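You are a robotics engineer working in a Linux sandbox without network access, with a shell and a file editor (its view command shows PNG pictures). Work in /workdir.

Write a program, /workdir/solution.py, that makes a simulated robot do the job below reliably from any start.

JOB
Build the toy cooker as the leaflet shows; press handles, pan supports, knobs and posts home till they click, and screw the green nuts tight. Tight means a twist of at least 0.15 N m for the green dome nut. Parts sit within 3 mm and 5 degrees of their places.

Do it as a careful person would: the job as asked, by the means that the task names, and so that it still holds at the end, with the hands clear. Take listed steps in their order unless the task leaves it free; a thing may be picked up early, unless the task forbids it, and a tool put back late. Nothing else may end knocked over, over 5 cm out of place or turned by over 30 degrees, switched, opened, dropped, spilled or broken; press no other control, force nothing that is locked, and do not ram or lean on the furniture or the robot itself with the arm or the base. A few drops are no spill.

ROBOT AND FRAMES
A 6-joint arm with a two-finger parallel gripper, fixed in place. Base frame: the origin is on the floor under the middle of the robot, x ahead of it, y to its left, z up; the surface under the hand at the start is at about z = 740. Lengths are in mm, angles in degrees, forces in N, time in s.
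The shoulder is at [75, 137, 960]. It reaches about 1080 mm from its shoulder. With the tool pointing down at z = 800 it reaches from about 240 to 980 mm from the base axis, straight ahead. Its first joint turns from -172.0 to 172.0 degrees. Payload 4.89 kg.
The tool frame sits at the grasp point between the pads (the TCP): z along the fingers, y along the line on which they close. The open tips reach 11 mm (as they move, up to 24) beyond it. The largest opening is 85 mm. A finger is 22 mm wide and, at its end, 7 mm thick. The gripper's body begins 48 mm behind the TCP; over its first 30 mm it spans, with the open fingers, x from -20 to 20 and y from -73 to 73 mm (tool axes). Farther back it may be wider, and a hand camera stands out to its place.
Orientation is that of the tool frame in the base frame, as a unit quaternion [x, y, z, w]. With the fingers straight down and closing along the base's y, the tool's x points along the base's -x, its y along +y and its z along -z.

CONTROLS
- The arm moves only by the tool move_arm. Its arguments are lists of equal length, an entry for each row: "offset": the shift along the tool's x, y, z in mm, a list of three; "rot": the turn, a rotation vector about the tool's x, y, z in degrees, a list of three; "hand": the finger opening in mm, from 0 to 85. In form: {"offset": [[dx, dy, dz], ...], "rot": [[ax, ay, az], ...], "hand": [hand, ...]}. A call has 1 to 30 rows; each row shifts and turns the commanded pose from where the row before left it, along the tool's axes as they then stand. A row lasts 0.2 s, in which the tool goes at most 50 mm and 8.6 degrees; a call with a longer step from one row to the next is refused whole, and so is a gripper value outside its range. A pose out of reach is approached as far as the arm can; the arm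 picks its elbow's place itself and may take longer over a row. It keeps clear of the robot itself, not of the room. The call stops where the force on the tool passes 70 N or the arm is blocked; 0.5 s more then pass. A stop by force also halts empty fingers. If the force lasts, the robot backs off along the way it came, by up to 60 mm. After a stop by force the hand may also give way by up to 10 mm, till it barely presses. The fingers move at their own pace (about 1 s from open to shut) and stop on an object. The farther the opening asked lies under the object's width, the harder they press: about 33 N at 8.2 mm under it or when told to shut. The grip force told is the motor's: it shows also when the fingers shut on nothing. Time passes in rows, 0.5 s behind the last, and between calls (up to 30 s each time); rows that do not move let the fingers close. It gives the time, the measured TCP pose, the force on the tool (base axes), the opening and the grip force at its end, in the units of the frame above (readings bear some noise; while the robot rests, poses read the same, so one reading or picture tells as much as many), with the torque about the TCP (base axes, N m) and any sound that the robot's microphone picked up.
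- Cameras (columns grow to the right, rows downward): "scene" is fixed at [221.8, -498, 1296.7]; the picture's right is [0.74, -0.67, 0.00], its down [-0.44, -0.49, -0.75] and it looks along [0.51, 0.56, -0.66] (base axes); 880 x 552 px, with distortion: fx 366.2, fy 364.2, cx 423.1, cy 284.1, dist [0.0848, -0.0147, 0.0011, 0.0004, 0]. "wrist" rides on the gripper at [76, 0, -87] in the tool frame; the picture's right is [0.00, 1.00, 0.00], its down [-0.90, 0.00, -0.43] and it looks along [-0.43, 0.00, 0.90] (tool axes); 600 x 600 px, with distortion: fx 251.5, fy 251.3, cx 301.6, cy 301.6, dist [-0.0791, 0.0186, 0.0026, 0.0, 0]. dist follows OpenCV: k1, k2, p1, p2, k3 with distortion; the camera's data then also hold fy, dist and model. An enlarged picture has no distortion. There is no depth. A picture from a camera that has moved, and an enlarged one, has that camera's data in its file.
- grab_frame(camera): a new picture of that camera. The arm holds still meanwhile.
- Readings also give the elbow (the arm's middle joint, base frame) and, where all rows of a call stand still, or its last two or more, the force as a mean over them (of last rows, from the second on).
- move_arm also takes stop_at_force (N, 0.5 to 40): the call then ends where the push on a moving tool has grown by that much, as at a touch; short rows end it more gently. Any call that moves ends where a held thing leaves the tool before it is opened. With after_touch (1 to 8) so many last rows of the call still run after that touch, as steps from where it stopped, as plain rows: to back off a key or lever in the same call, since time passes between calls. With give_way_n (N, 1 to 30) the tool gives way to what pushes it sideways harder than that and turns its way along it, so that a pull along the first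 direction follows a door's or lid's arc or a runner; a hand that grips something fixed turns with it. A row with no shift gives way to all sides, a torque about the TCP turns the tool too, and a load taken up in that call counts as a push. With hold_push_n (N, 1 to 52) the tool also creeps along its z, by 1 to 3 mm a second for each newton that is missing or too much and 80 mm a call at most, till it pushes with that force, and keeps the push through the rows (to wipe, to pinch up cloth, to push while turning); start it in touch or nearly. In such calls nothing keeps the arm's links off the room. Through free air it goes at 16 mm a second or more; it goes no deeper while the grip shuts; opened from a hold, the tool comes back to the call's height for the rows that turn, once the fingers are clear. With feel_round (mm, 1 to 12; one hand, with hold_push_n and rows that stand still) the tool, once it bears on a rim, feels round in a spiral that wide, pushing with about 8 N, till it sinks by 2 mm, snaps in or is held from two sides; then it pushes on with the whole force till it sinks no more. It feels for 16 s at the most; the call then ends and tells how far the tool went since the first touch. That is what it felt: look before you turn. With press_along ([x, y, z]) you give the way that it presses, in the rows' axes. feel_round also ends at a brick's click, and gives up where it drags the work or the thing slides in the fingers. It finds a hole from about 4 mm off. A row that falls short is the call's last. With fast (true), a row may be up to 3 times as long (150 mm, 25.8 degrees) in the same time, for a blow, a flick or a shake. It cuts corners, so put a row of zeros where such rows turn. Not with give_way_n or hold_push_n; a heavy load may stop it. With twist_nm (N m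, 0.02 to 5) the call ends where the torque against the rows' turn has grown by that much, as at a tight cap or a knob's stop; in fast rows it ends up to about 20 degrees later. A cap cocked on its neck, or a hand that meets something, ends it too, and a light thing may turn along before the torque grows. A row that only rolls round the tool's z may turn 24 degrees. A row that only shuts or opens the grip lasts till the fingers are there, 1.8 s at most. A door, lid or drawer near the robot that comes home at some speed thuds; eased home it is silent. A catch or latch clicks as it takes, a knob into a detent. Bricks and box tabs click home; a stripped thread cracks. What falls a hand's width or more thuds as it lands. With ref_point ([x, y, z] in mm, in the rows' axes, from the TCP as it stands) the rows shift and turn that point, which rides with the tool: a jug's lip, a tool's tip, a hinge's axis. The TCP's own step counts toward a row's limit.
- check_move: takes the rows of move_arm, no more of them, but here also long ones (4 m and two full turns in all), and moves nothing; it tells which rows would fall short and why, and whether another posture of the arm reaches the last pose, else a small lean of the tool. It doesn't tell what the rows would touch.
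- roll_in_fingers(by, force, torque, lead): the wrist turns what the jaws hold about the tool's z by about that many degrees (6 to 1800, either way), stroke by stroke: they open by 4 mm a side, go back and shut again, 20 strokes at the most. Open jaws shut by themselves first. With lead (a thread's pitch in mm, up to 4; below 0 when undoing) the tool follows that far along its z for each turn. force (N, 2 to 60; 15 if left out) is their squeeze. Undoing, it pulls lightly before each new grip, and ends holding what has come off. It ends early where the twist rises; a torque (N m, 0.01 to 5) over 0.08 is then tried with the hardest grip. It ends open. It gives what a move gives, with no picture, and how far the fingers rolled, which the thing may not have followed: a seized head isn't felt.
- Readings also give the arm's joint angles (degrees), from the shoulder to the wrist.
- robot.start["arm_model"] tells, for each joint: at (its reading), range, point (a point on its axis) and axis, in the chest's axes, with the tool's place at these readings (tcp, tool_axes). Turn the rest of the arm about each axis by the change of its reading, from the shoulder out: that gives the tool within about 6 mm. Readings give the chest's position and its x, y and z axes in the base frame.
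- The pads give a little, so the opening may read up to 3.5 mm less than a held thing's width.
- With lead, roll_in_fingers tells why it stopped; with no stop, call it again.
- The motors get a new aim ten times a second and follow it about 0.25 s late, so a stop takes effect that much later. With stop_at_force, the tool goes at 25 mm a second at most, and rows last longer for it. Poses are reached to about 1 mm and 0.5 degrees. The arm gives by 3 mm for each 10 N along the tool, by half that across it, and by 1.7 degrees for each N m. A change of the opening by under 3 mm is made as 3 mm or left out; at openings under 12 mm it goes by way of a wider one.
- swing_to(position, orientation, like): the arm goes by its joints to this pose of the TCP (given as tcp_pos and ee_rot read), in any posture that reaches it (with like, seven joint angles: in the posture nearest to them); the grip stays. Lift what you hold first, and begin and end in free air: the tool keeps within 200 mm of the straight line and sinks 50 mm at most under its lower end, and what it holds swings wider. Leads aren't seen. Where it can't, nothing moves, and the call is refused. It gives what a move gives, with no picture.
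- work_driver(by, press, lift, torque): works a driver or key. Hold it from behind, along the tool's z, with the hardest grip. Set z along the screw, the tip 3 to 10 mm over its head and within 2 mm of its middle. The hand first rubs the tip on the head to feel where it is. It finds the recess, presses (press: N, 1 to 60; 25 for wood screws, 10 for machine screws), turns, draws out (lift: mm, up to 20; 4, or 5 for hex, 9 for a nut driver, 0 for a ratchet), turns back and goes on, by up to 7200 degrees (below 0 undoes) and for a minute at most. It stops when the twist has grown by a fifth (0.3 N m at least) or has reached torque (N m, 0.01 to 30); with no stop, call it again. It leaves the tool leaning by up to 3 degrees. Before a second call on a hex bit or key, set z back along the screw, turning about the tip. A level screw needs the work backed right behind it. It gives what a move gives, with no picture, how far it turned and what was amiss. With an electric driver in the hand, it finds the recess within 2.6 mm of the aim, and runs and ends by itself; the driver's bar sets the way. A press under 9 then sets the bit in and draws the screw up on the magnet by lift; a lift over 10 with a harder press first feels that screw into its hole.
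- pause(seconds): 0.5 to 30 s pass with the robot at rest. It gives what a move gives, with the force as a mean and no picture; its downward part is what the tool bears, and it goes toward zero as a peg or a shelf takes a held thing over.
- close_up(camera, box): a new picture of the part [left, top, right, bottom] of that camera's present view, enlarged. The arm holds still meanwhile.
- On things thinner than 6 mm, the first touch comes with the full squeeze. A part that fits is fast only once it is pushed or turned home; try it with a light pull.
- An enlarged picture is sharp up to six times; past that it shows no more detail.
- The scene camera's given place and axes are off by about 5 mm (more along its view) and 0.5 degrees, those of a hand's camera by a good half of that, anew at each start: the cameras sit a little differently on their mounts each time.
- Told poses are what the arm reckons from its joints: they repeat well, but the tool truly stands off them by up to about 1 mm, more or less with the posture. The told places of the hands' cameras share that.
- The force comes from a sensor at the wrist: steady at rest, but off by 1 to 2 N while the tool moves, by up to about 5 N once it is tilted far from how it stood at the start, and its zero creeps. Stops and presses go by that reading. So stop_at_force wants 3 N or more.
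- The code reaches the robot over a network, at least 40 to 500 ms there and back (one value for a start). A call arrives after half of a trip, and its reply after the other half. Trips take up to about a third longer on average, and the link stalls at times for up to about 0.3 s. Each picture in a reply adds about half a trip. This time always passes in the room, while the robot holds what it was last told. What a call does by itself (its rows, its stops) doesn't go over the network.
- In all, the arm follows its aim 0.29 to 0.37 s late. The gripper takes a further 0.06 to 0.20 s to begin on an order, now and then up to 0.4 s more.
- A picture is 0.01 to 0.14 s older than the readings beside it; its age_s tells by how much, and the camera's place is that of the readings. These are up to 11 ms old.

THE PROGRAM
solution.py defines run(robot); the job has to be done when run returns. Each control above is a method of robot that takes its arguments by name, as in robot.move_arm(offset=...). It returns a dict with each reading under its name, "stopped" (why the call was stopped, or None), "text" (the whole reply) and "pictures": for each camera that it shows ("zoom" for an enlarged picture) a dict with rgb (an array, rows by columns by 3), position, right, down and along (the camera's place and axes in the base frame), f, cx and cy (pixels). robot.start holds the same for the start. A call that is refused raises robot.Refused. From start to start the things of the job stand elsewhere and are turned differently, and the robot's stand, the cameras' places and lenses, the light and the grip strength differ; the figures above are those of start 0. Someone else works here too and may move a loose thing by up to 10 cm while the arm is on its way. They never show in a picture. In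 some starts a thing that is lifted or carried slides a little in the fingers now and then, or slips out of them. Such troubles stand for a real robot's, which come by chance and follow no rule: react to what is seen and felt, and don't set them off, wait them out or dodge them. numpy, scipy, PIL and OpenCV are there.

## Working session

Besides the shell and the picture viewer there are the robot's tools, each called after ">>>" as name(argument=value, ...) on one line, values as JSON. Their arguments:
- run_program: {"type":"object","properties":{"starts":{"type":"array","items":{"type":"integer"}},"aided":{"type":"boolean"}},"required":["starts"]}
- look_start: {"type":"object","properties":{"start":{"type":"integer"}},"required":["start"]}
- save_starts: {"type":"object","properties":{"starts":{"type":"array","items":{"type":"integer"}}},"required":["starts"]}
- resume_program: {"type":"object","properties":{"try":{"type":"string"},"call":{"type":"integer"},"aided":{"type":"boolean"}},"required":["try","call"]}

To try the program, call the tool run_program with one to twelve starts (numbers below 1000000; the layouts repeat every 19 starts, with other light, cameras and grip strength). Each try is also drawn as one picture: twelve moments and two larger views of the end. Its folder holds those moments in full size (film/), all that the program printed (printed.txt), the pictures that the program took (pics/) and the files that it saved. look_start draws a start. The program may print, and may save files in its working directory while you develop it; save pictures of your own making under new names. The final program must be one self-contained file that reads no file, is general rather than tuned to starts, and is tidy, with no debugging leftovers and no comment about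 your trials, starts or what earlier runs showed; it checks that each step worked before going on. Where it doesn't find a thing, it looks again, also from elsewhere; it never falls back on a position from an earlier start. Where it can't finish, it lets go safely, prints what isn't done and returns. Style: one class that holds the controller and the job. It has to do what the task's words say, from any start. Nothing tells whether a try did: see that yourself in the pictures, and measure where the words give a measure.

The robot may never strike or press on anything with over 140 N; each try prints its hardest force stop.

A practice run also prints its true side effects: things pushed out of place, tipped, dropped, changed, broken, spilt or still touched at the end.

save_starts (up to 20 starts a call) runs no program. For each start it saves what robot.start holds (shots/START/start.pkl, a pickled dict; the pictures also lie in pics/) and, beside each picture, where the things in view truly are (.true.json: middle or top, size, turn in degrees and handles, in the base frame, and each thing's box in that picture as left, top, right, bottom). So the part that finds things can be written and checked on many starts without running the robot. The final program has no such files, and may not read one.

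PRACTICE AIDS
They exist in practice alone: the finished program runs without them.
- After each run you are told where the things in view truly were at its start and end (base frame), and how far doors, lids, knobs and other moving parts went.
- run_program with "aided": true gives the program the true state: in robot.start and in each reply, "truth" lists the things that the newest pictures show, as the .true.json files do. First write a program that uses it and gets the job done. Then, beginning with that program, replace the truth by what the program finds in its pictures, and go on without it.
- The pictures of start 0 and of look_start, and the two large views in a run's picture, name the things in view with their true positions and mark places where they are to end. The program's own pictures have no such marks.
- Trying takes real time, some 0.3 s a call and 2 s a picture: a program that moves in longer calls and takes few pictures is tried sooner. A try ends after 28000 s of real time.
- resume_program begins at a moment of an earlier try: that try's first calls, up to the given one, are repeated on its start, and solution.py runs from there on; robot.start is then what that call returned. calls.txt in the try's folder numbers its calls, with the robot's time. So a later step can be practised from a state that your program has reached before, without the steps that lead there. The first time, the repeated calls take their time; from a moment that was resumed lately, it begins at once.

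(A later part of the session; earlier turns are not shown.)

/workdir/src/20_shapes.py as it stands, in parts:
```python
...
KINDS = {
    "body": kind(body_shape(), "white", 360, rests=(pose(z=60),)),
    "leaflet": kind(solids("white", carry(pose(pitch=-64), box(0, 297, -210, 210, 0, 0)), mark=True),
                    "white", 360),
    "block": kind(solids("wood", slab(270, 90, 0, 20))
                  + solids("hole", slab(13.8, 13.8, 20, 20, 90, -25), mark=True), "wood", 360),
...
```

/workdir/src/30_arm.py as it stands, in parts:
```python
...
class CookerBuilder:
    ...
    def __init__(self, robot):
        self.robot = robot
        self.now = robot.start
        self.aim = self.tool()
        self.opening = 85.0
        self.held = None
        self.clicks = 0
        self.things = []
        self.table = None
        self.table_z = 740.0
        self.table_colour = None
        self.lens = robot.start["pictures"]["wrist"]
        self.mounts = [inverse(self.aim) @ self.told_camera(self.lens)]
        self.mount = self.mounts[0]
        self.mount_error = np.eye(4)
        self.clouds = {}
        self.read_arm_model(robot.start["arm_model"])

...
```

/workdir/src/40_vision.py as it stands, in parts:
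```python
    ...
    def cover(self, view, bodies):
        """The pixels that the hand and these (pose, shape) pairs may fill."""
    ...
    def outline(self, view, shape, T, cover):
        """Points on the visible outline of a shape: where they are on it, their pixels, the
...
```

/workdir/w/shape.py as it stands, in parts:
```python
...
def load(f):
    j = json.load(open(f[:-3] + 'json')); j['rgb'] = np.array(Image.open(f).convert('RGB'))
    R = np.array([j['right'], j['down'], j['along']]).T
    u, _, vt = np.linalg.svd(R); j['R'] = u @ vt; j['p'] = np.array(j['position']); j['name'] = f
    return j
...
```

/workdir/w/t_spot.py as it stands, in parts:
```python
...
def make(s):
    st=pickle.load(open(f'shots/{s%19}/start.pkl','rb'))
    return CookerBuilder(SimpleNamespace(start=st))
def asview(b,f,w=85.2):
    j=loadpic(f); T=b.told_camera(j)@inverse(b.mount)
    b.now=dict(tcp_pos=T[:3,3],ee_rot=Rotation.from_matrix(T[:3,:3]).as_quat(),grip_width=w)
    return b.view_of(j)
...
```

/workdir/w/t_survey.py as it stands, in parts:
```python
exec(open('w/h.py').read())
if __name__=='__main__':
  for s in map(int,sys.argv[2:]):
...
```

```bash
cd /workdir; sed -n '/=====/,$p' runs/012_start17/log.txt | cut -c1-190
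```

```text
[24 48] ===== 0 sink
[26 62] look sink [ 0.09 -0.45  0.    0.    0.   -0.39] share 0.85
[31 71] grip sink lean 0 off [0.2  0.   0.36] width 57.6 force 33.1 [0.5, 0.1, -0.3]
[32 73] lifted 57.6 None [-0.1, -0.4, -1.3]
[34 78] load sink [ 1.27  0.27 -0.67 -0.03 -0.49 -0.09] share 0.31
[35 78] body [-0.81  0.54 -0.2   0.    0.   -0.06] share 0.76
[42 88] above off [-0.45  0.43 22.18 -0.21  0.08 -0.15] F [0.3, 0.0, -0.5] w 57.6 clicks 0 None
[43 90] down off [-0.75 -0.37  2.08 -0.21  0.08 -0.15] F [0.5, -0.4, 0.2] w 57.6 clicks 0 stopped in row 8: the force on the tool changed by as much as was asked; the commanded pose now lies
[46 94] ===== 1 spout
[49 102] look spout [-0.01 -0.46  0.   -0.    0.   -3.99] share 0.81
[53 110] grip spout lean 45 off [ 0.3  -0.   -0.52] width 18.7 force 36.9 [1.5, -0.4, 0.1]
[54 112] lifted 8.8 stopped in row 3: the held thing left the tool; the commanded pose is now the measured one [0.9, -0.8, -0.2]
[57 120] load spout [-0.16  1.   -0.01 -1.73 -0.07  2.25] share 0.00
[58 120] body [ 0.86 -0.3   0.48  0.    0.   -0.04] share 0.54
[63 128] above off [ 0.01 -0.13 17.34 -0.01  0.33  0.08] F [1.9, -1.2, 0.3] w 8.8 clicks 0 None
[64 130] down off [ 0.01  0.07 -3.36 -0.01  0.33  0.08] F [1.9, -1.3, -0.1] w 8.8 clicks 0 None
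[67 134] ===== 2 red handle
[69 140] look red handle [ 1.4  -1.13  0.    0.    0.    0.  ] share 1.00
[73 148] grip red handle lean 0 off [-0.09  0.    0.25] width 13.6 force 0.1 [0.3, -0.5, -0.6]
[75 151] SETBACK the grip on the red handle failed
[75 151] ===== 3 blue handle
[77 156] look blue handle [ 1.27 -0.13  0.    0.    0.    0.  ] share 1.00
[82 165] grip blue handle lean 0 off [-0.36  0.    0.25] width 23.1 force 37.2 [0.8, 0.1, -1.5]
[83 168] lifted 23.1 None [0.7, 0.2, -1.3]
[85 173] load blue handle [-1.11  0.41 -0.91 -0.08  0.87  0.01] share 0.94
[86 173] body [ 0.14  0.34 -0.47  0.    0.    0.12] share 0.97
[93 182] above off [ 0.42 -0.3  14.22 -0.19  0.02  0.16] F [0.1, 0.4, -0.5] w 23.1 clicks 0 None
[94 184] down off [ 0.55 -0.09  0.73  0.31 -0.28 -0.35] F [1.2, 0.1, -0.6] w 23.1 clicks 0 stopped in row 6: the force on the tool changed by as much as was asked; the commanded pose now lie
[95 186] pressed 15 off [ 0.86  0.45 -1.26  0.39 -0.49 -0.35] F [-3.2, 1.5, 14.4] w 23.1 clicks 0 None
[96 188] pressed 30 off [ 0.97  0.56 -2.16  0.18 -0.58 -0.35] F [-5.0, 1.1, 30.1] w 23.1 clicks 0 None
[97 190] pressed 48 off [ 1.03  0.54 -2.26  0.29 -0.53 -0.35] F [-9.9, 2.4, 48.8] w 23.1 clicks 0 None
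[98 193] eased off [ 0.95  0.55 -2.27  0.16 -0.21 -0.35] F [2.5, -1.2, 2.8] w 23.1 clicks 0 None
[101 196] ===== 4 ring
[103 201] look ring [ 1.48 -0.19  0.    0.    0.    0.  ] share 0.99
[108 210] grip ring lean 0 off [0.31 0.   0.4 ] width 54.8 force 41.8 [0.7, -0.2, -1.2]
[109 212] lifted 54.8 None [0.7, -0.2, -1.7]
[111 219] load ring [-0.47  0.37  0.44 -0.13  0.52  0.05] share 0.86
[112 219] body [-0.46 -0.01 -0.09  0.    0.   -0.01] share 0.99
[115 223] above off [-0.03  0.05 21.35 -0.24  0.01  0.14] F [0.2, -0.1, 0.0] w 54.8 clicks 0 None
[116 226] down off [ 0.11 -0.09 -0.05 -0.24  0.01  0.14] F [0.4, -0.1, 0.1] w 54.8 clicks 0 stopped in row 9: the force on the tool changed by as much as was asked; the commanded pose now li
[119 229] ===== 5 ring
[121 234] look ring [ 1.04 -0.05  0.    0.    0.    0.  ] share 1.00
[130 248] grip ring lean 0 off [-0.34 -0.   -0.1 ] width 55.7 force 35.7 [0.3, 0.0, 0.0]
[131 250] lifted 55.7 None [-0.1, 0.2, -1.4]
[133 256] load ring [-0.45  0.39  0.35 -0.16  0.33  0.03] share 0.85
[134 256] body [ 0.29  0.02  0.42  0.    0.   -0.12] share 1.00
[141 266] above off [-0.32 -0.64 21.91 -0.01  0.11  0.04] F [0.3, 0.1, -1.7] w 55.7 clicks 0 None
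[142 268] down off [ 0.23  0.25 -0.49 -0.01  0.11  0.04] F [1.0, 0.0, -0.1] w 55.7 clicks 0 stopped in row 8: the force on the tool changed by as much as was asked; the commanded pose now li
[145 272] ===== 6 support
[147 276] look support [-0.52 -0.91  0.    0.    0.    1.68] share 0.95
[151 284] grip support lean 0 off [-0.    0.    0.42] width 29.7 force 38.4 [0.5, 0.8, 0.4]
[152 286] lifted 29.7 None [0.6, -0.6, -1.0]
[154 292] load support [-0.62  0.4   0.89 -0.1   0.27 -0.08] share 0.64
[155 292] body [-0.15 -0.06 -0.09  0.    0.    0.11] share 1.00
[162 301] above off [ 0.16 -0.09 12.26 -0.    0.03  0.02] F [0.8, -0.4, -1.2] w 29.7 clicks 0 None
[163 303] down off [-0.4  -0.18 -0.74  0.21 -0.05  0.02] F [0.5, -1.4, -3.6] w 29.7 clicks 0 stopped in row 5: the force on the tool changed by as much as was asked; the commanded pose now l
[164 305] pressed 15 off [-0.42 -0.23 -0.84  0.1  -0.01  0.02] F [-2.7, 0.3, 13.1] w 29.7 clicks 0 None
[165 307] pressed 30 off [-0.41 -0.36 -0.94 -0.15 -0.03  0.02] F [-7.6, 2.3, 29.6] w 29.7 clicks 0 None
[166 309] pressed 48 off [-0.09 -0.39 -4.74 -0.22  0.12  0.02] F [-12.6, 4.3, 48.3] w 29.7 clicks 0 None
[167 311] eased off [-0.01 -0.36 -4.74 -0.15 -0.03  0.02] F [-1.3, -0.3, 3.9] w 29.7 clicks 0 None
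[170 315] ===== 7 support
[172 319] look support [-0.39 -1.5   0.    0.    0.    0.51] share 0.73
[177 328] grip support lean 0 off [-0.09  0.   -0.08] width 29.7 force 37.6 [-0.4, -0.1, -1.0]
[178 330] lifted 29.7 None [0.1, -0.2, -1.7]
[180 334] load support [-0.61  0.39  1.04 -0.2   0.49 -0.04] share 0.63
[181 334] body [ 0.16 -0.51 -0.    0.    0.    0.01] share 0.99
[183 338] above off [-0.13 -0.15 12.02  0.13  0.23 -0.13] F [-0.1, 0.6, -0.6] w 29.7 clicks 0 None
[184 339] down off [ 0.46 -0.23 -0.88  0.38  0.25 -0.13] F [1.4, 0.5, -2.2] w 29.7 clicks 0 stopped in row 5: the force on the tool changed by as much as was asked; the commanded pose now li
[185 341] pressed 15 off [ 0.49 -0.2  -0.88  0.23  0.18 -0.13] F [-3.5, 2.0, 15.6] w 29.7 clicks 0 None
[186 344] pressed 30 off [ 0.6  -0.24 -0.98  0.14 -0.03 -0.13] F [-7.5, 4.0, 29.8] w 29.7 clicks 0 None
[187 346] pressed 48 off [ 0.82 -0.31 -4.38 -0.01 -0.09 -0.13] F [-12.7, 6.4, 47.8] w 29.7 clicks 0 None
[188 348] eased off [ 0.8  -0.24 -4.38  0.14 -0.03 -0.13] F [-2.1, 1.1, 4.4] w 29.7 clicks 0 None
[191 352] ===== 8 knob
[193 355] look knob [ 1.12 -0.73  0.    0.    0.    0.  ] share 0.87
[203 371] grip knob lean 0 off [-0.19 -0.    0.29] width 29.9 force 38.6 [0.7, 0.2, -0.8]
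[204 373] lifted 29.9 None [0.4, 0.0, -1.4]
[206 377] load knob [ 0.64  0.36 -1.06  0.01  0.45 -0.08] share 0.94
[207 377] body [-0.3   0.04 -0.11  0.    0.   -0.04] share 0.48
[214 387] above off [-0.49  0.33 14.12  0.11  0.01 -0.18] F [1.1, -0.2, -1.2] w 29.9 clicks 0 None
[215 388] down off [ 0.15  0.24  8.12  0.11  0.01 -0.18] F [0.5, -0.6, -1.1] w 29.9 clicks 0 stopped in row 4: the force on the tool changed by as much as was asked; the commanded pose now l
[216 390] felt off [-0.41  0.15  1.02 -0.12 -0.05 -0.15] F [0.1, 0.1, -0.9] w 29.9 clicks 0 stopped in row 4: it sank and bears again, or is held from two sides; the commanded pose is now th
[217 392] pressed 15 off [ 0.15  0.34 -0.88  0.14 -0.1  -0.15] F [-2.8, 1.0, 13.5] w 29.7 clicks 0 None
[218 395] pressed 30 off [ 0.38  0.4  -2.38  0.05 -0.24 -0.15] F [-4.8, 1.6, 29.6] w 29.7 clicks 0 None
[219 397] pressed 48 off [ 0.42  0.44 -2.48  0.02 -0.13 -0.15] F [-7.9, 3.1, 47.9] w 29.7 clicks 0 None
[220 399] eased off [ 0.37  0.32 -2.48 -0.03  0.09 -0.15] F [1.9, -1.4, 4.7] w 29.7 clicks 0 None
[223 403] ===== 9 knob
[225 408] look knob [0.44 0.18 0.   0.   0.   0.  ] share 0.83
[232 419] grip knob lean 0 off [ 0.14 -0.    0.18] width 29.9 force 38.0 [0.5, 0.9, -1.7]
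[233 422] lifted 29.9 None [0.9, 0.4, -1.8]
[234 424] SETBACK the arm was stopped on its way
```

View /workdir/runs/012_start17/film.png

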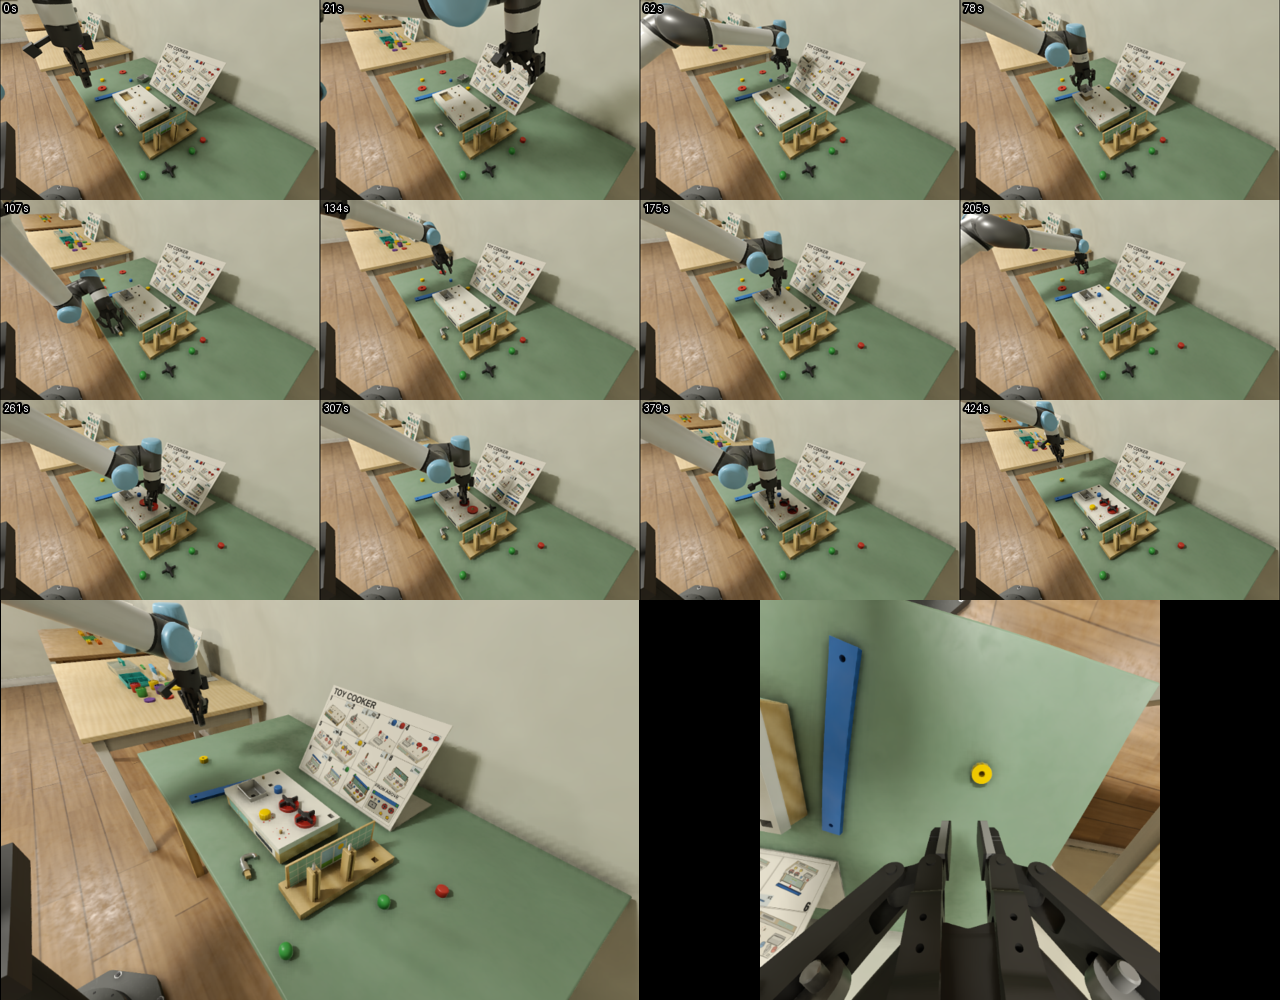

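```bash
cd /workdir; cat > w/rep.py <<'EOF'
import sys,re
t=open(f'runs/{sys.argv[1]}/replies.txt').read().split('\n-- ')
for a in sys.argv[2:]:
    lo,_,hi=a.partition('-')
    for b in t:
        n=int(b.lstrip('- ').split()[0])
        if int(lo)<=n<=int(hi or lo):
            print(' | '.join(l.strip() for l in b.split('\n') if not re.match(r'\s*(chest|elbow|joint|ee_rot|mean force)',l)))
EOF
python3 w/rep.py 012_start17 43 53-54 70-73 94-98 163 166 215-219 233-234; grep -i -E "sound|click|thud|heard" runs/012_start17/replies.txt | sort | uniq -c; head -5 runs/012_start17/calls.txt; cat runs/012_start17/printed.txt
```

```text
43 move_arm {'offset': [-0.2, 0.1, 25.5], 'rot': 9, 'hand': 47.8, 'stop_at_force': 6} | time: 90.3 | tcp_pos: [678.8, -15.1, 824.1] | wrist_force: [0.5, -0.4, 0.2] | wrist_torque: [0.02, 0.03, 0.03] | grip_width: 57.6 | gripper_force: 32.8 | stopped in row 8: the force on the tool changed by as much as was asked; the commanded pose now lies on the row's line, as far along as the tool got
53 move_arm {'offset': [0.0, 0.0, 0.0], 'rot': 2, 'hand': 8.600000000000001} | time: 110.0 | tcp_pos: [537.6, -172.4, 766.2] | wrist_force: [1.5, -0.4, 0.1] | wrist_torque: [0.09, 0.12, -0.1] | grip_width: 18.7 | gripper_force: 36.9
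54 move_arm {'offset': [21.2, 0.0, -21.2], 'rot': 3, 'hand': 8.600000000000001, 'stop_at_force': 25} | time: 112.1 | tcp_pos: [537.4, -172.4, 796.7] | wrist_force: [0.9, -0.8, -0.2] | wrist_torque: [0.11, 0.05, -0.05] | grip_width: 8.8 | gripper_force: 0.0 | stopped in row 3: the held thing left the tool; the commanded pose is now the measured one
70 move_arm {'offset': [-1.7, 0.6, 0.0], 'rot': 2, 'hand': 38.0} | time: 140.8 | tcp_pos: [822.9, -458.0, 822.7] | wrist_force: [0.6, -0.1, -0.3] | wrist_torque: [0.0, 0.1, 0.01] | grip_width: 37.6 | gripper_force: 0.0
71 move_arm {'offset': [0.0, 0.0, 55.0], 'rot': 4, 'hand': 38.0, 'stop_at_force': 8} | time: 144.1 | tcp_pos: [823.2, -457.7, 767.5] | wrist_force: [1.0, -0.5, -0.3] | wrist_torque: [0.06, 0.16, 0.03] | grip_width: 37.6 | gripper_force: 0.1
72 move_arm {'offset': [-0.9, 1.4, 0.7], 'rot': 3, 'hand': 38.0} | time: 145.4 | tcp_pos: [824.6, -457.8, 767.0] | wrist_force: [0.2, 0.2, -0.7] | wrist_torque: [-0.04, 0.04, 0.03] | grip_width: 37.6 | gripper_force: 0.1
73 move_arm {'offset': [0.0, 0.0, 0.0], 'rot': 4, 'hand': 14.0} | time: 147.5 | tcp_pos: [824.6, -457.7, 767.0] | wrist_force: [0.3, -0.5, -0.6] | wrist_torque: [0.06, 0.05, 0.02] | grip_width: 13.6 | gripper_force: 0.1
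94 move_arm {'offset': [0.3, 0.0, 16.5], 'rot': 7, 'hand': 14.0, 'stop_at_force': 6} | time: 184.2 | tcp_pos: [738.0, -57.6, 826.6] | wrist_force: [1.2, 0.1, -0.6] | wrist_torque: [-0.07, 0.04, 0.01] | grip_width: 23.1 | gripper_force: 36.5 | stopped in row 6: the force on the tool changed by as much as was asked; the commanded pose now lies on the row's line, as far along as the tool got
95 move_arm {'offset': [0.0, 0.0, 0.0], 'rot': 7, 'hand': 14.0, 'hold_push_n': 15, 'press_along': [0.02, -0.004, 0.9998]} | time: 186.3 | tcp_pos: [738.5, -57.4, 824.6] | wrist_force: [-3.2, 1.5, 14.4] | wrist_torque: [-0.1, 0.19, 0.04] | grip_width: 23.1 | gripper_force: 36.7 | heard: snap
96 move_arm {'offset': [0.0, 0.0, 0.0], 'rot': 7, 'hand': 14.0, 'hold_push_n': 30, 'press_along': [0.0237, -0.0055, 0.9997]} | time: 188.4 | tcp_pos: [738.7, -57.3, 823.7] | wrist_force: [-5.0, 1.1, 30.1] | wrist_torque: [-0.1, 0.39, 0.05] | grip_width: 23.1 | gripper_force: 36.7
97 move_arm {'offset': [0.0, 0.0, 0.0], 'rot': 7, 'hand': 14.0, 'hold_push_n': 48, 'press_along': [0.0252, -0.0018, 0.9997]} | time: 190.5 | tcp_pos: [738.7, -57.4, 823.6] | wrist_force: [-9.9, 2.4, 48.8] | wrist_torque: [0.0, 0.62, 0.05] | grip_width: 23.1 | gripper_force: 36.8
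98 move_arm {'offset': [0.0, 0.0, 0.0], 'rot': 7, 'hand': 14.0, 'hold_push_n': 3, 'press_along': [0.0245, -0.0037, 0.9997]} | time: 192.6 | tcp_pos: [738.8, -57.4, 823.6] | wrist_force: [2.5, -1.2, 2.8] | wrist_torque: [-0.05, 0.24, 0.06] | grip_width: 23.1 | gripper_force: 36.8
163 move_arm {'offset': [0.1, 0.0, 15.0], 'rot': 6, 'hand': 20.0, 'stop_at_force': 6} | time: 303.0 | tcp_pos: [726.0, -133.0, 837.0] | wrist_force: [0.5, -1.4, -3.6] | wrist_torque: [0.06, 0.23, 0.01] | grip_width: 29.7 | gripper_force: 38.5 | heard: snap | stopped in row 5: the force on the tool changed by as much as was asked; the commanded pose now lies on the row's line, as far along as the tool got
166 move_arm {'offset': [0.0, 0.0, 0.0], 'rot': 7, 'hand': 20.0, 'hold_push_n': 48, 'press_along': [0.0063, -0.0004, 1.0]} | time: 309.3 | tcp_pos: [726.0, -132.6, 833.0] | wrist_force: [-12.6, 4.3, 48.3] | wrist_torque: [0.17, 0.52, -0.02] | grip_width: 29.7 | gripper_force: 38.8
215 move_arm {'offset': [0.2, -0.1, 16.5], 'rot': 7, 'hand': 19.5, 'stop_at_force': 6} | time: 388.4 | tcp_pos: [652.3, -133.2, 833.7] | wrist_force: [0.5, -0.6, -1.1] | wrist_torque: [0.06, 0.1, 0.04] | grip_width: 29.9 | gripper_force: 37.8 | stopped in row 4: the force on the tool changed by as much as was asked; the commanded pose now lies on the row's line, as far along as the tool got
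216 move_arm {'offset': [0.0, 0.0, 0.0], 'rot': 4, 'hand': 19.5, 'hold_push_n': 12, 'press_along': [0.0077, -0.0021, 1.0], 'feel_round': 3} | time: 390.4 | tcp_pos: [651.8, -132.9, 826.6] | wrist_force: [0.1, 0.1, -0.9] | wrist_torque: [-0.09, 0.02, 0.06] | grip_width: 29.9 | gripper_force: 37.7 | the tool went since the first touch: [-0.3, 0.3, -0.8] | heard: snap | stopped in row 4: it sank and bears again, or is held from two sides; the commanded pose is now the measured one
217 move_arm {'offset': [0.0, 0.0, 0.0], 'rot': 7, 'hand': 19.5, 'hold_push_n': 15, 'press_along': [0.0088, 0.0018, 1.0]} | time: 392.5 | tcp_pos: [652.3, -133.1, 824.7] | wrist_force: [-2.8, 1.0, 13.5] | wrist_torque: [0.11, 0.21, 0.05] | grip_width: 29.7 | gripper_force: 37.6
218 move_arm {'offset': [0.0, 0.0, 0.0], 'rot': 7, 'hand': 19.5, 'hold_push_n': 30, 'press_along': [0.0097, -0.0026, 1.0]} | time: 394.6 | tcp_pos: [652.5, -133.1, 823.2] | wrist_force: [-4.8, 1.6, 29.6] | wrist_torque: [0.09, 0.29, 0.12] | grip_width: 29.7 | gripper_force: 37.0
219 move_arm {'offset': [0.0, 0.0, 0.0], 'rot': 7, 'hand': 19.5, 'hold_push_n': 48, 'press_along': [0.0121, -0.0012, 0.9999]} | time: 396.7 | tcp_pos: [652.6, -133.1, 823.1] | wrist_force: [-7.9, 3.1, 47.9] | wrist_torque: [0.19, 0.52, 0.07] | grip_width: 29.7 | gripper_force: 37.2
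233 move_arm {'offset': [0.1, 0.1, -30.0], 'rot': 3, 'hand': 19.5, 'stop_at_force': 25} | time: 421.6 | tcp_pos: [661.9, 335.9, 795.7] | wrist_force: [0.9, 0.4, -1.8] | wrist_torque: [-0.07, 0.15, -0.01] | grip_width: 29.9 | gripper_force: 38.3
234 move_arm {'offset': [-47.6, -558.5, -65.6], 'rot': 29, 'hand': 19.5} | time: 423.7 | tcp_pos: [671.2, 311.1, 916.2] | wrist_force: [0.5, -0.2, -0.7] | wrist_torque: [0.02, 0.08, -0.01] | grip_width: 19.6 | gripper_force: 0.0 | heard: thud | stopped in row 6: the held thing left the tool; the commanded pose is now the measured one | 
      4 heard: snap
      1 heard: thud
1 2.9 s move_arm
2 3.0 s grab_frame
3 6.6 s move_arm
4 6.7 s grab_frame
5 10.4 s move_arm
2 red handle setback: the grip on the red handle failed
9 knob setback: the arm was stopped on its way
```

```bash
cd /workdir; cat > w/rec.py <<'EOF'
# python3 w/rec.py RUN tags names [cols size] : overlays of the recorded fits
exec(open('w/h.py').read())
def recview(b,run,r):
    f=glob.glob(f'runs/{run}/pics/{r["call"]:03d}_*.png')[0]
    b.table_colour=r['colour']; b.mount_error=r['mount_error']; b.table_z=r['table_z']
    b.mount=r['mount']; b.mounts=[r['mount']]
    v=asview(b,f,r['opening']); b.mount=r['mount']; return v
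def overlay(b,v,name,T,size=400,col=(255,0,255),shape=None):
    im=np.clip(v.rgb*(150/np.percentile(v.rgb,90)),0,255).astype(np.uint8); k=size/600; im=cv2.resize(im,(size,size),interpolation=cv2.INTER_AREA if k<1 else cv2.INTER_CUBIC)
    cov=b.cover(v,())
    try: P,uv,n,c=b.outline(v,shape or KINDS[name].shape,T,cov)
    except ValueError: uv=[]
    for p in uv: cv2.circle(im,tuple(np.round(((p+.5)*k-.5)*8).astype(int)),4,col,-1,cv2.LINE_AA,3)
    return im
def sheet(ims,cols,out='w/a.png'):
    while len(ims)%cols: ims.append(ims[0]*0)
    Image.fromarray(np.vstack([np.hstack(ims[i:i+cols]) for i in range(0,len(ims),cols)])).save(out)
if __name__=='__main__':
    b=make(0); ims=[]; size=int(sys.argv[5]) if len(sys.argv)>5 else 400
    for run in sys.argv[1].split(','):
      for r in pickle.load(open(f'runs/{run}/rec.pkl','rb')):
        if (sys.argv[2]=='all' or r['tag'] in sys.argv[2].split(',')) and (sys.argv[3]=='all' or r['name'].split()[-1] in sys.argv[3].split(',') or str(r['call']) in sys.argv[3].split(',')):
            im=overlay(b,recview(b,run,r),r['name'],r['after'],size)
            cv2.putText(im,f"{run[4:]} {r['call']} {r['tag']}",(4,16),0,.5,(0,255,255),1); ims.append(im)
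    sheet(ims[:24],int(sys.argv[4]) if len(sys.argv)>4 else 4)
EOF
python3 w/rec.py 012_start17 look,load,built 26,34,46,49,77,85,101,147,154,170,193,206 3 520
```

```text
Traceback (most recent call last):
  File "/workdir/w/rec.py", line 23, in <module>
    im=overlay(b,recview(b,run,r),r['name'],r['after'],size)
                 ~~~~~~~^^^^^^^^^
  File "/workdir/w/rec.py", line 4, in recview
    f=glob.glob(f'runs/{run}/pics/{r["call"]:03d}_*.png')[0]
      ~~~~~~~~~~~~~~~~~~~~~~~~~~~~~~~~~~~~~~~~~~~~~~~~~~~^^^
IndexError: list index out of range
```

View /workdir/w/a.png

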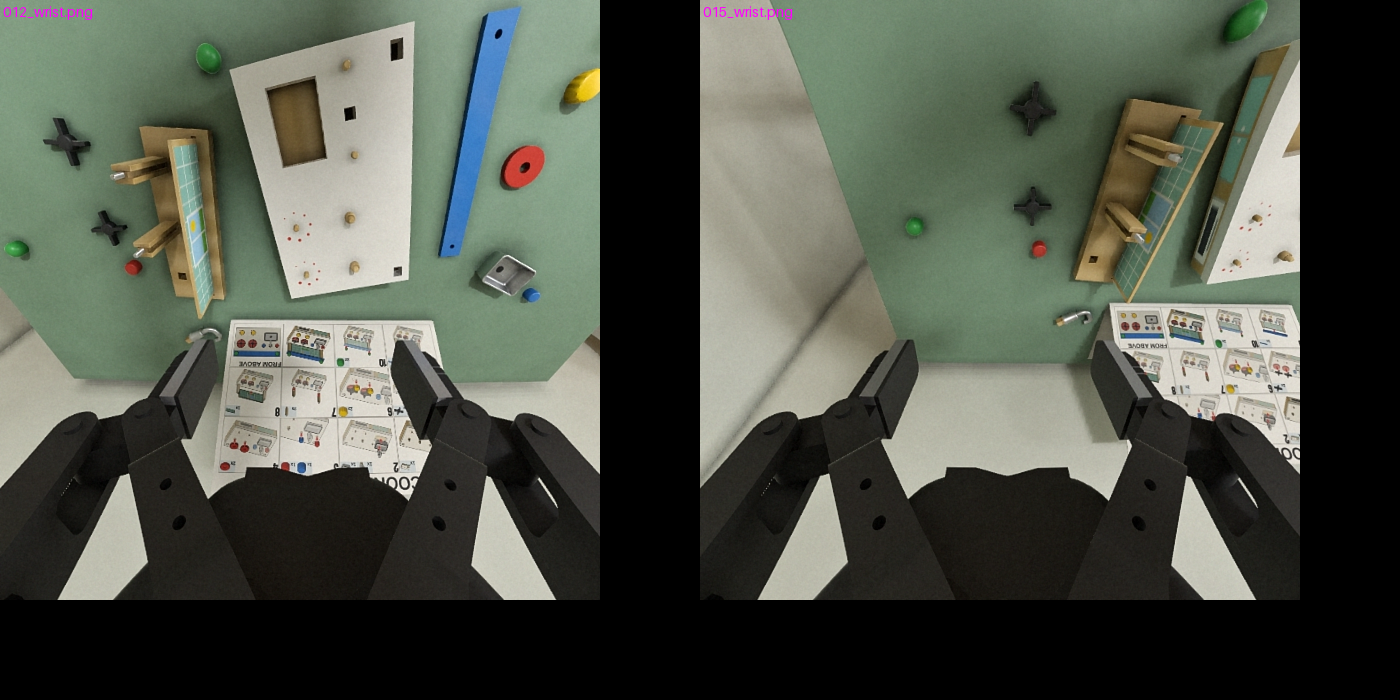

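```bash
cd /workdir; ls runs/012_start17/pics | grep png | tr '\n' ' '; python3 - <<'EOF'
s=open('w/rec.py').read()
s=s.replace('''    f=glob.glob(f'runs/{run}/pics/{r["call"]:03d}_*.png')[0]
''','''    if run not in IDX: IDX[run]=[(f[:-4]+'png',json.load(open(f))) for f in glob.glob(f'runs/{run}/pics/*.json') if 'scene' not in f]
    f=min(IDX[run],key=lambda x:np.abs(np.array(x[1]['position'])-r['told'][:3,3]).sum()+abs(x[1]['f']-r['K'][0,0]))[0]
''').replace("def recview","IDX={}\ndef recview")
open('w/rec.py','w').write(s)
EOF
python3 w/rec.py 012_start17 look,load,built 26,34,46,49,77,85,101,147,154,170,193,206 3 520
```

```text
000_scene.png 000_wrist.png 002_wrist.png 005_wrist.png 007_wrist.png 010_wrist.png 012_wrist.png 015_wrist.png 018_wrist.png 020_wrist.png 023_wrist.png 025_wrist.png 028_wrist.png 030_wrist.png 033_zoom.png 043_zoom.png 045_wrist.png 058_zoom.png 062_zoom.png 072_zoom.png 073_wrist.png 084_zoom.png 086_zoom.png 096_zoom.png 105_zoom.png 106_wrist.png 124_zoom.png 126_zoom.png 136_zoom.png 137_wrist.png 144_zoom.png 147_zoom.png 160_zoom.png 161_wrist.png 173_zoom.png 176_zoom.png 184_zoom.png 185_wrist.png 201_zoom.png 203_zoom.png 212_zoom.png 213_wrist.png 224_zoom.png 226_zoom.png 240_zoom.png 241_wrist.png 259_zoom.png 261_zoom.png 
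```

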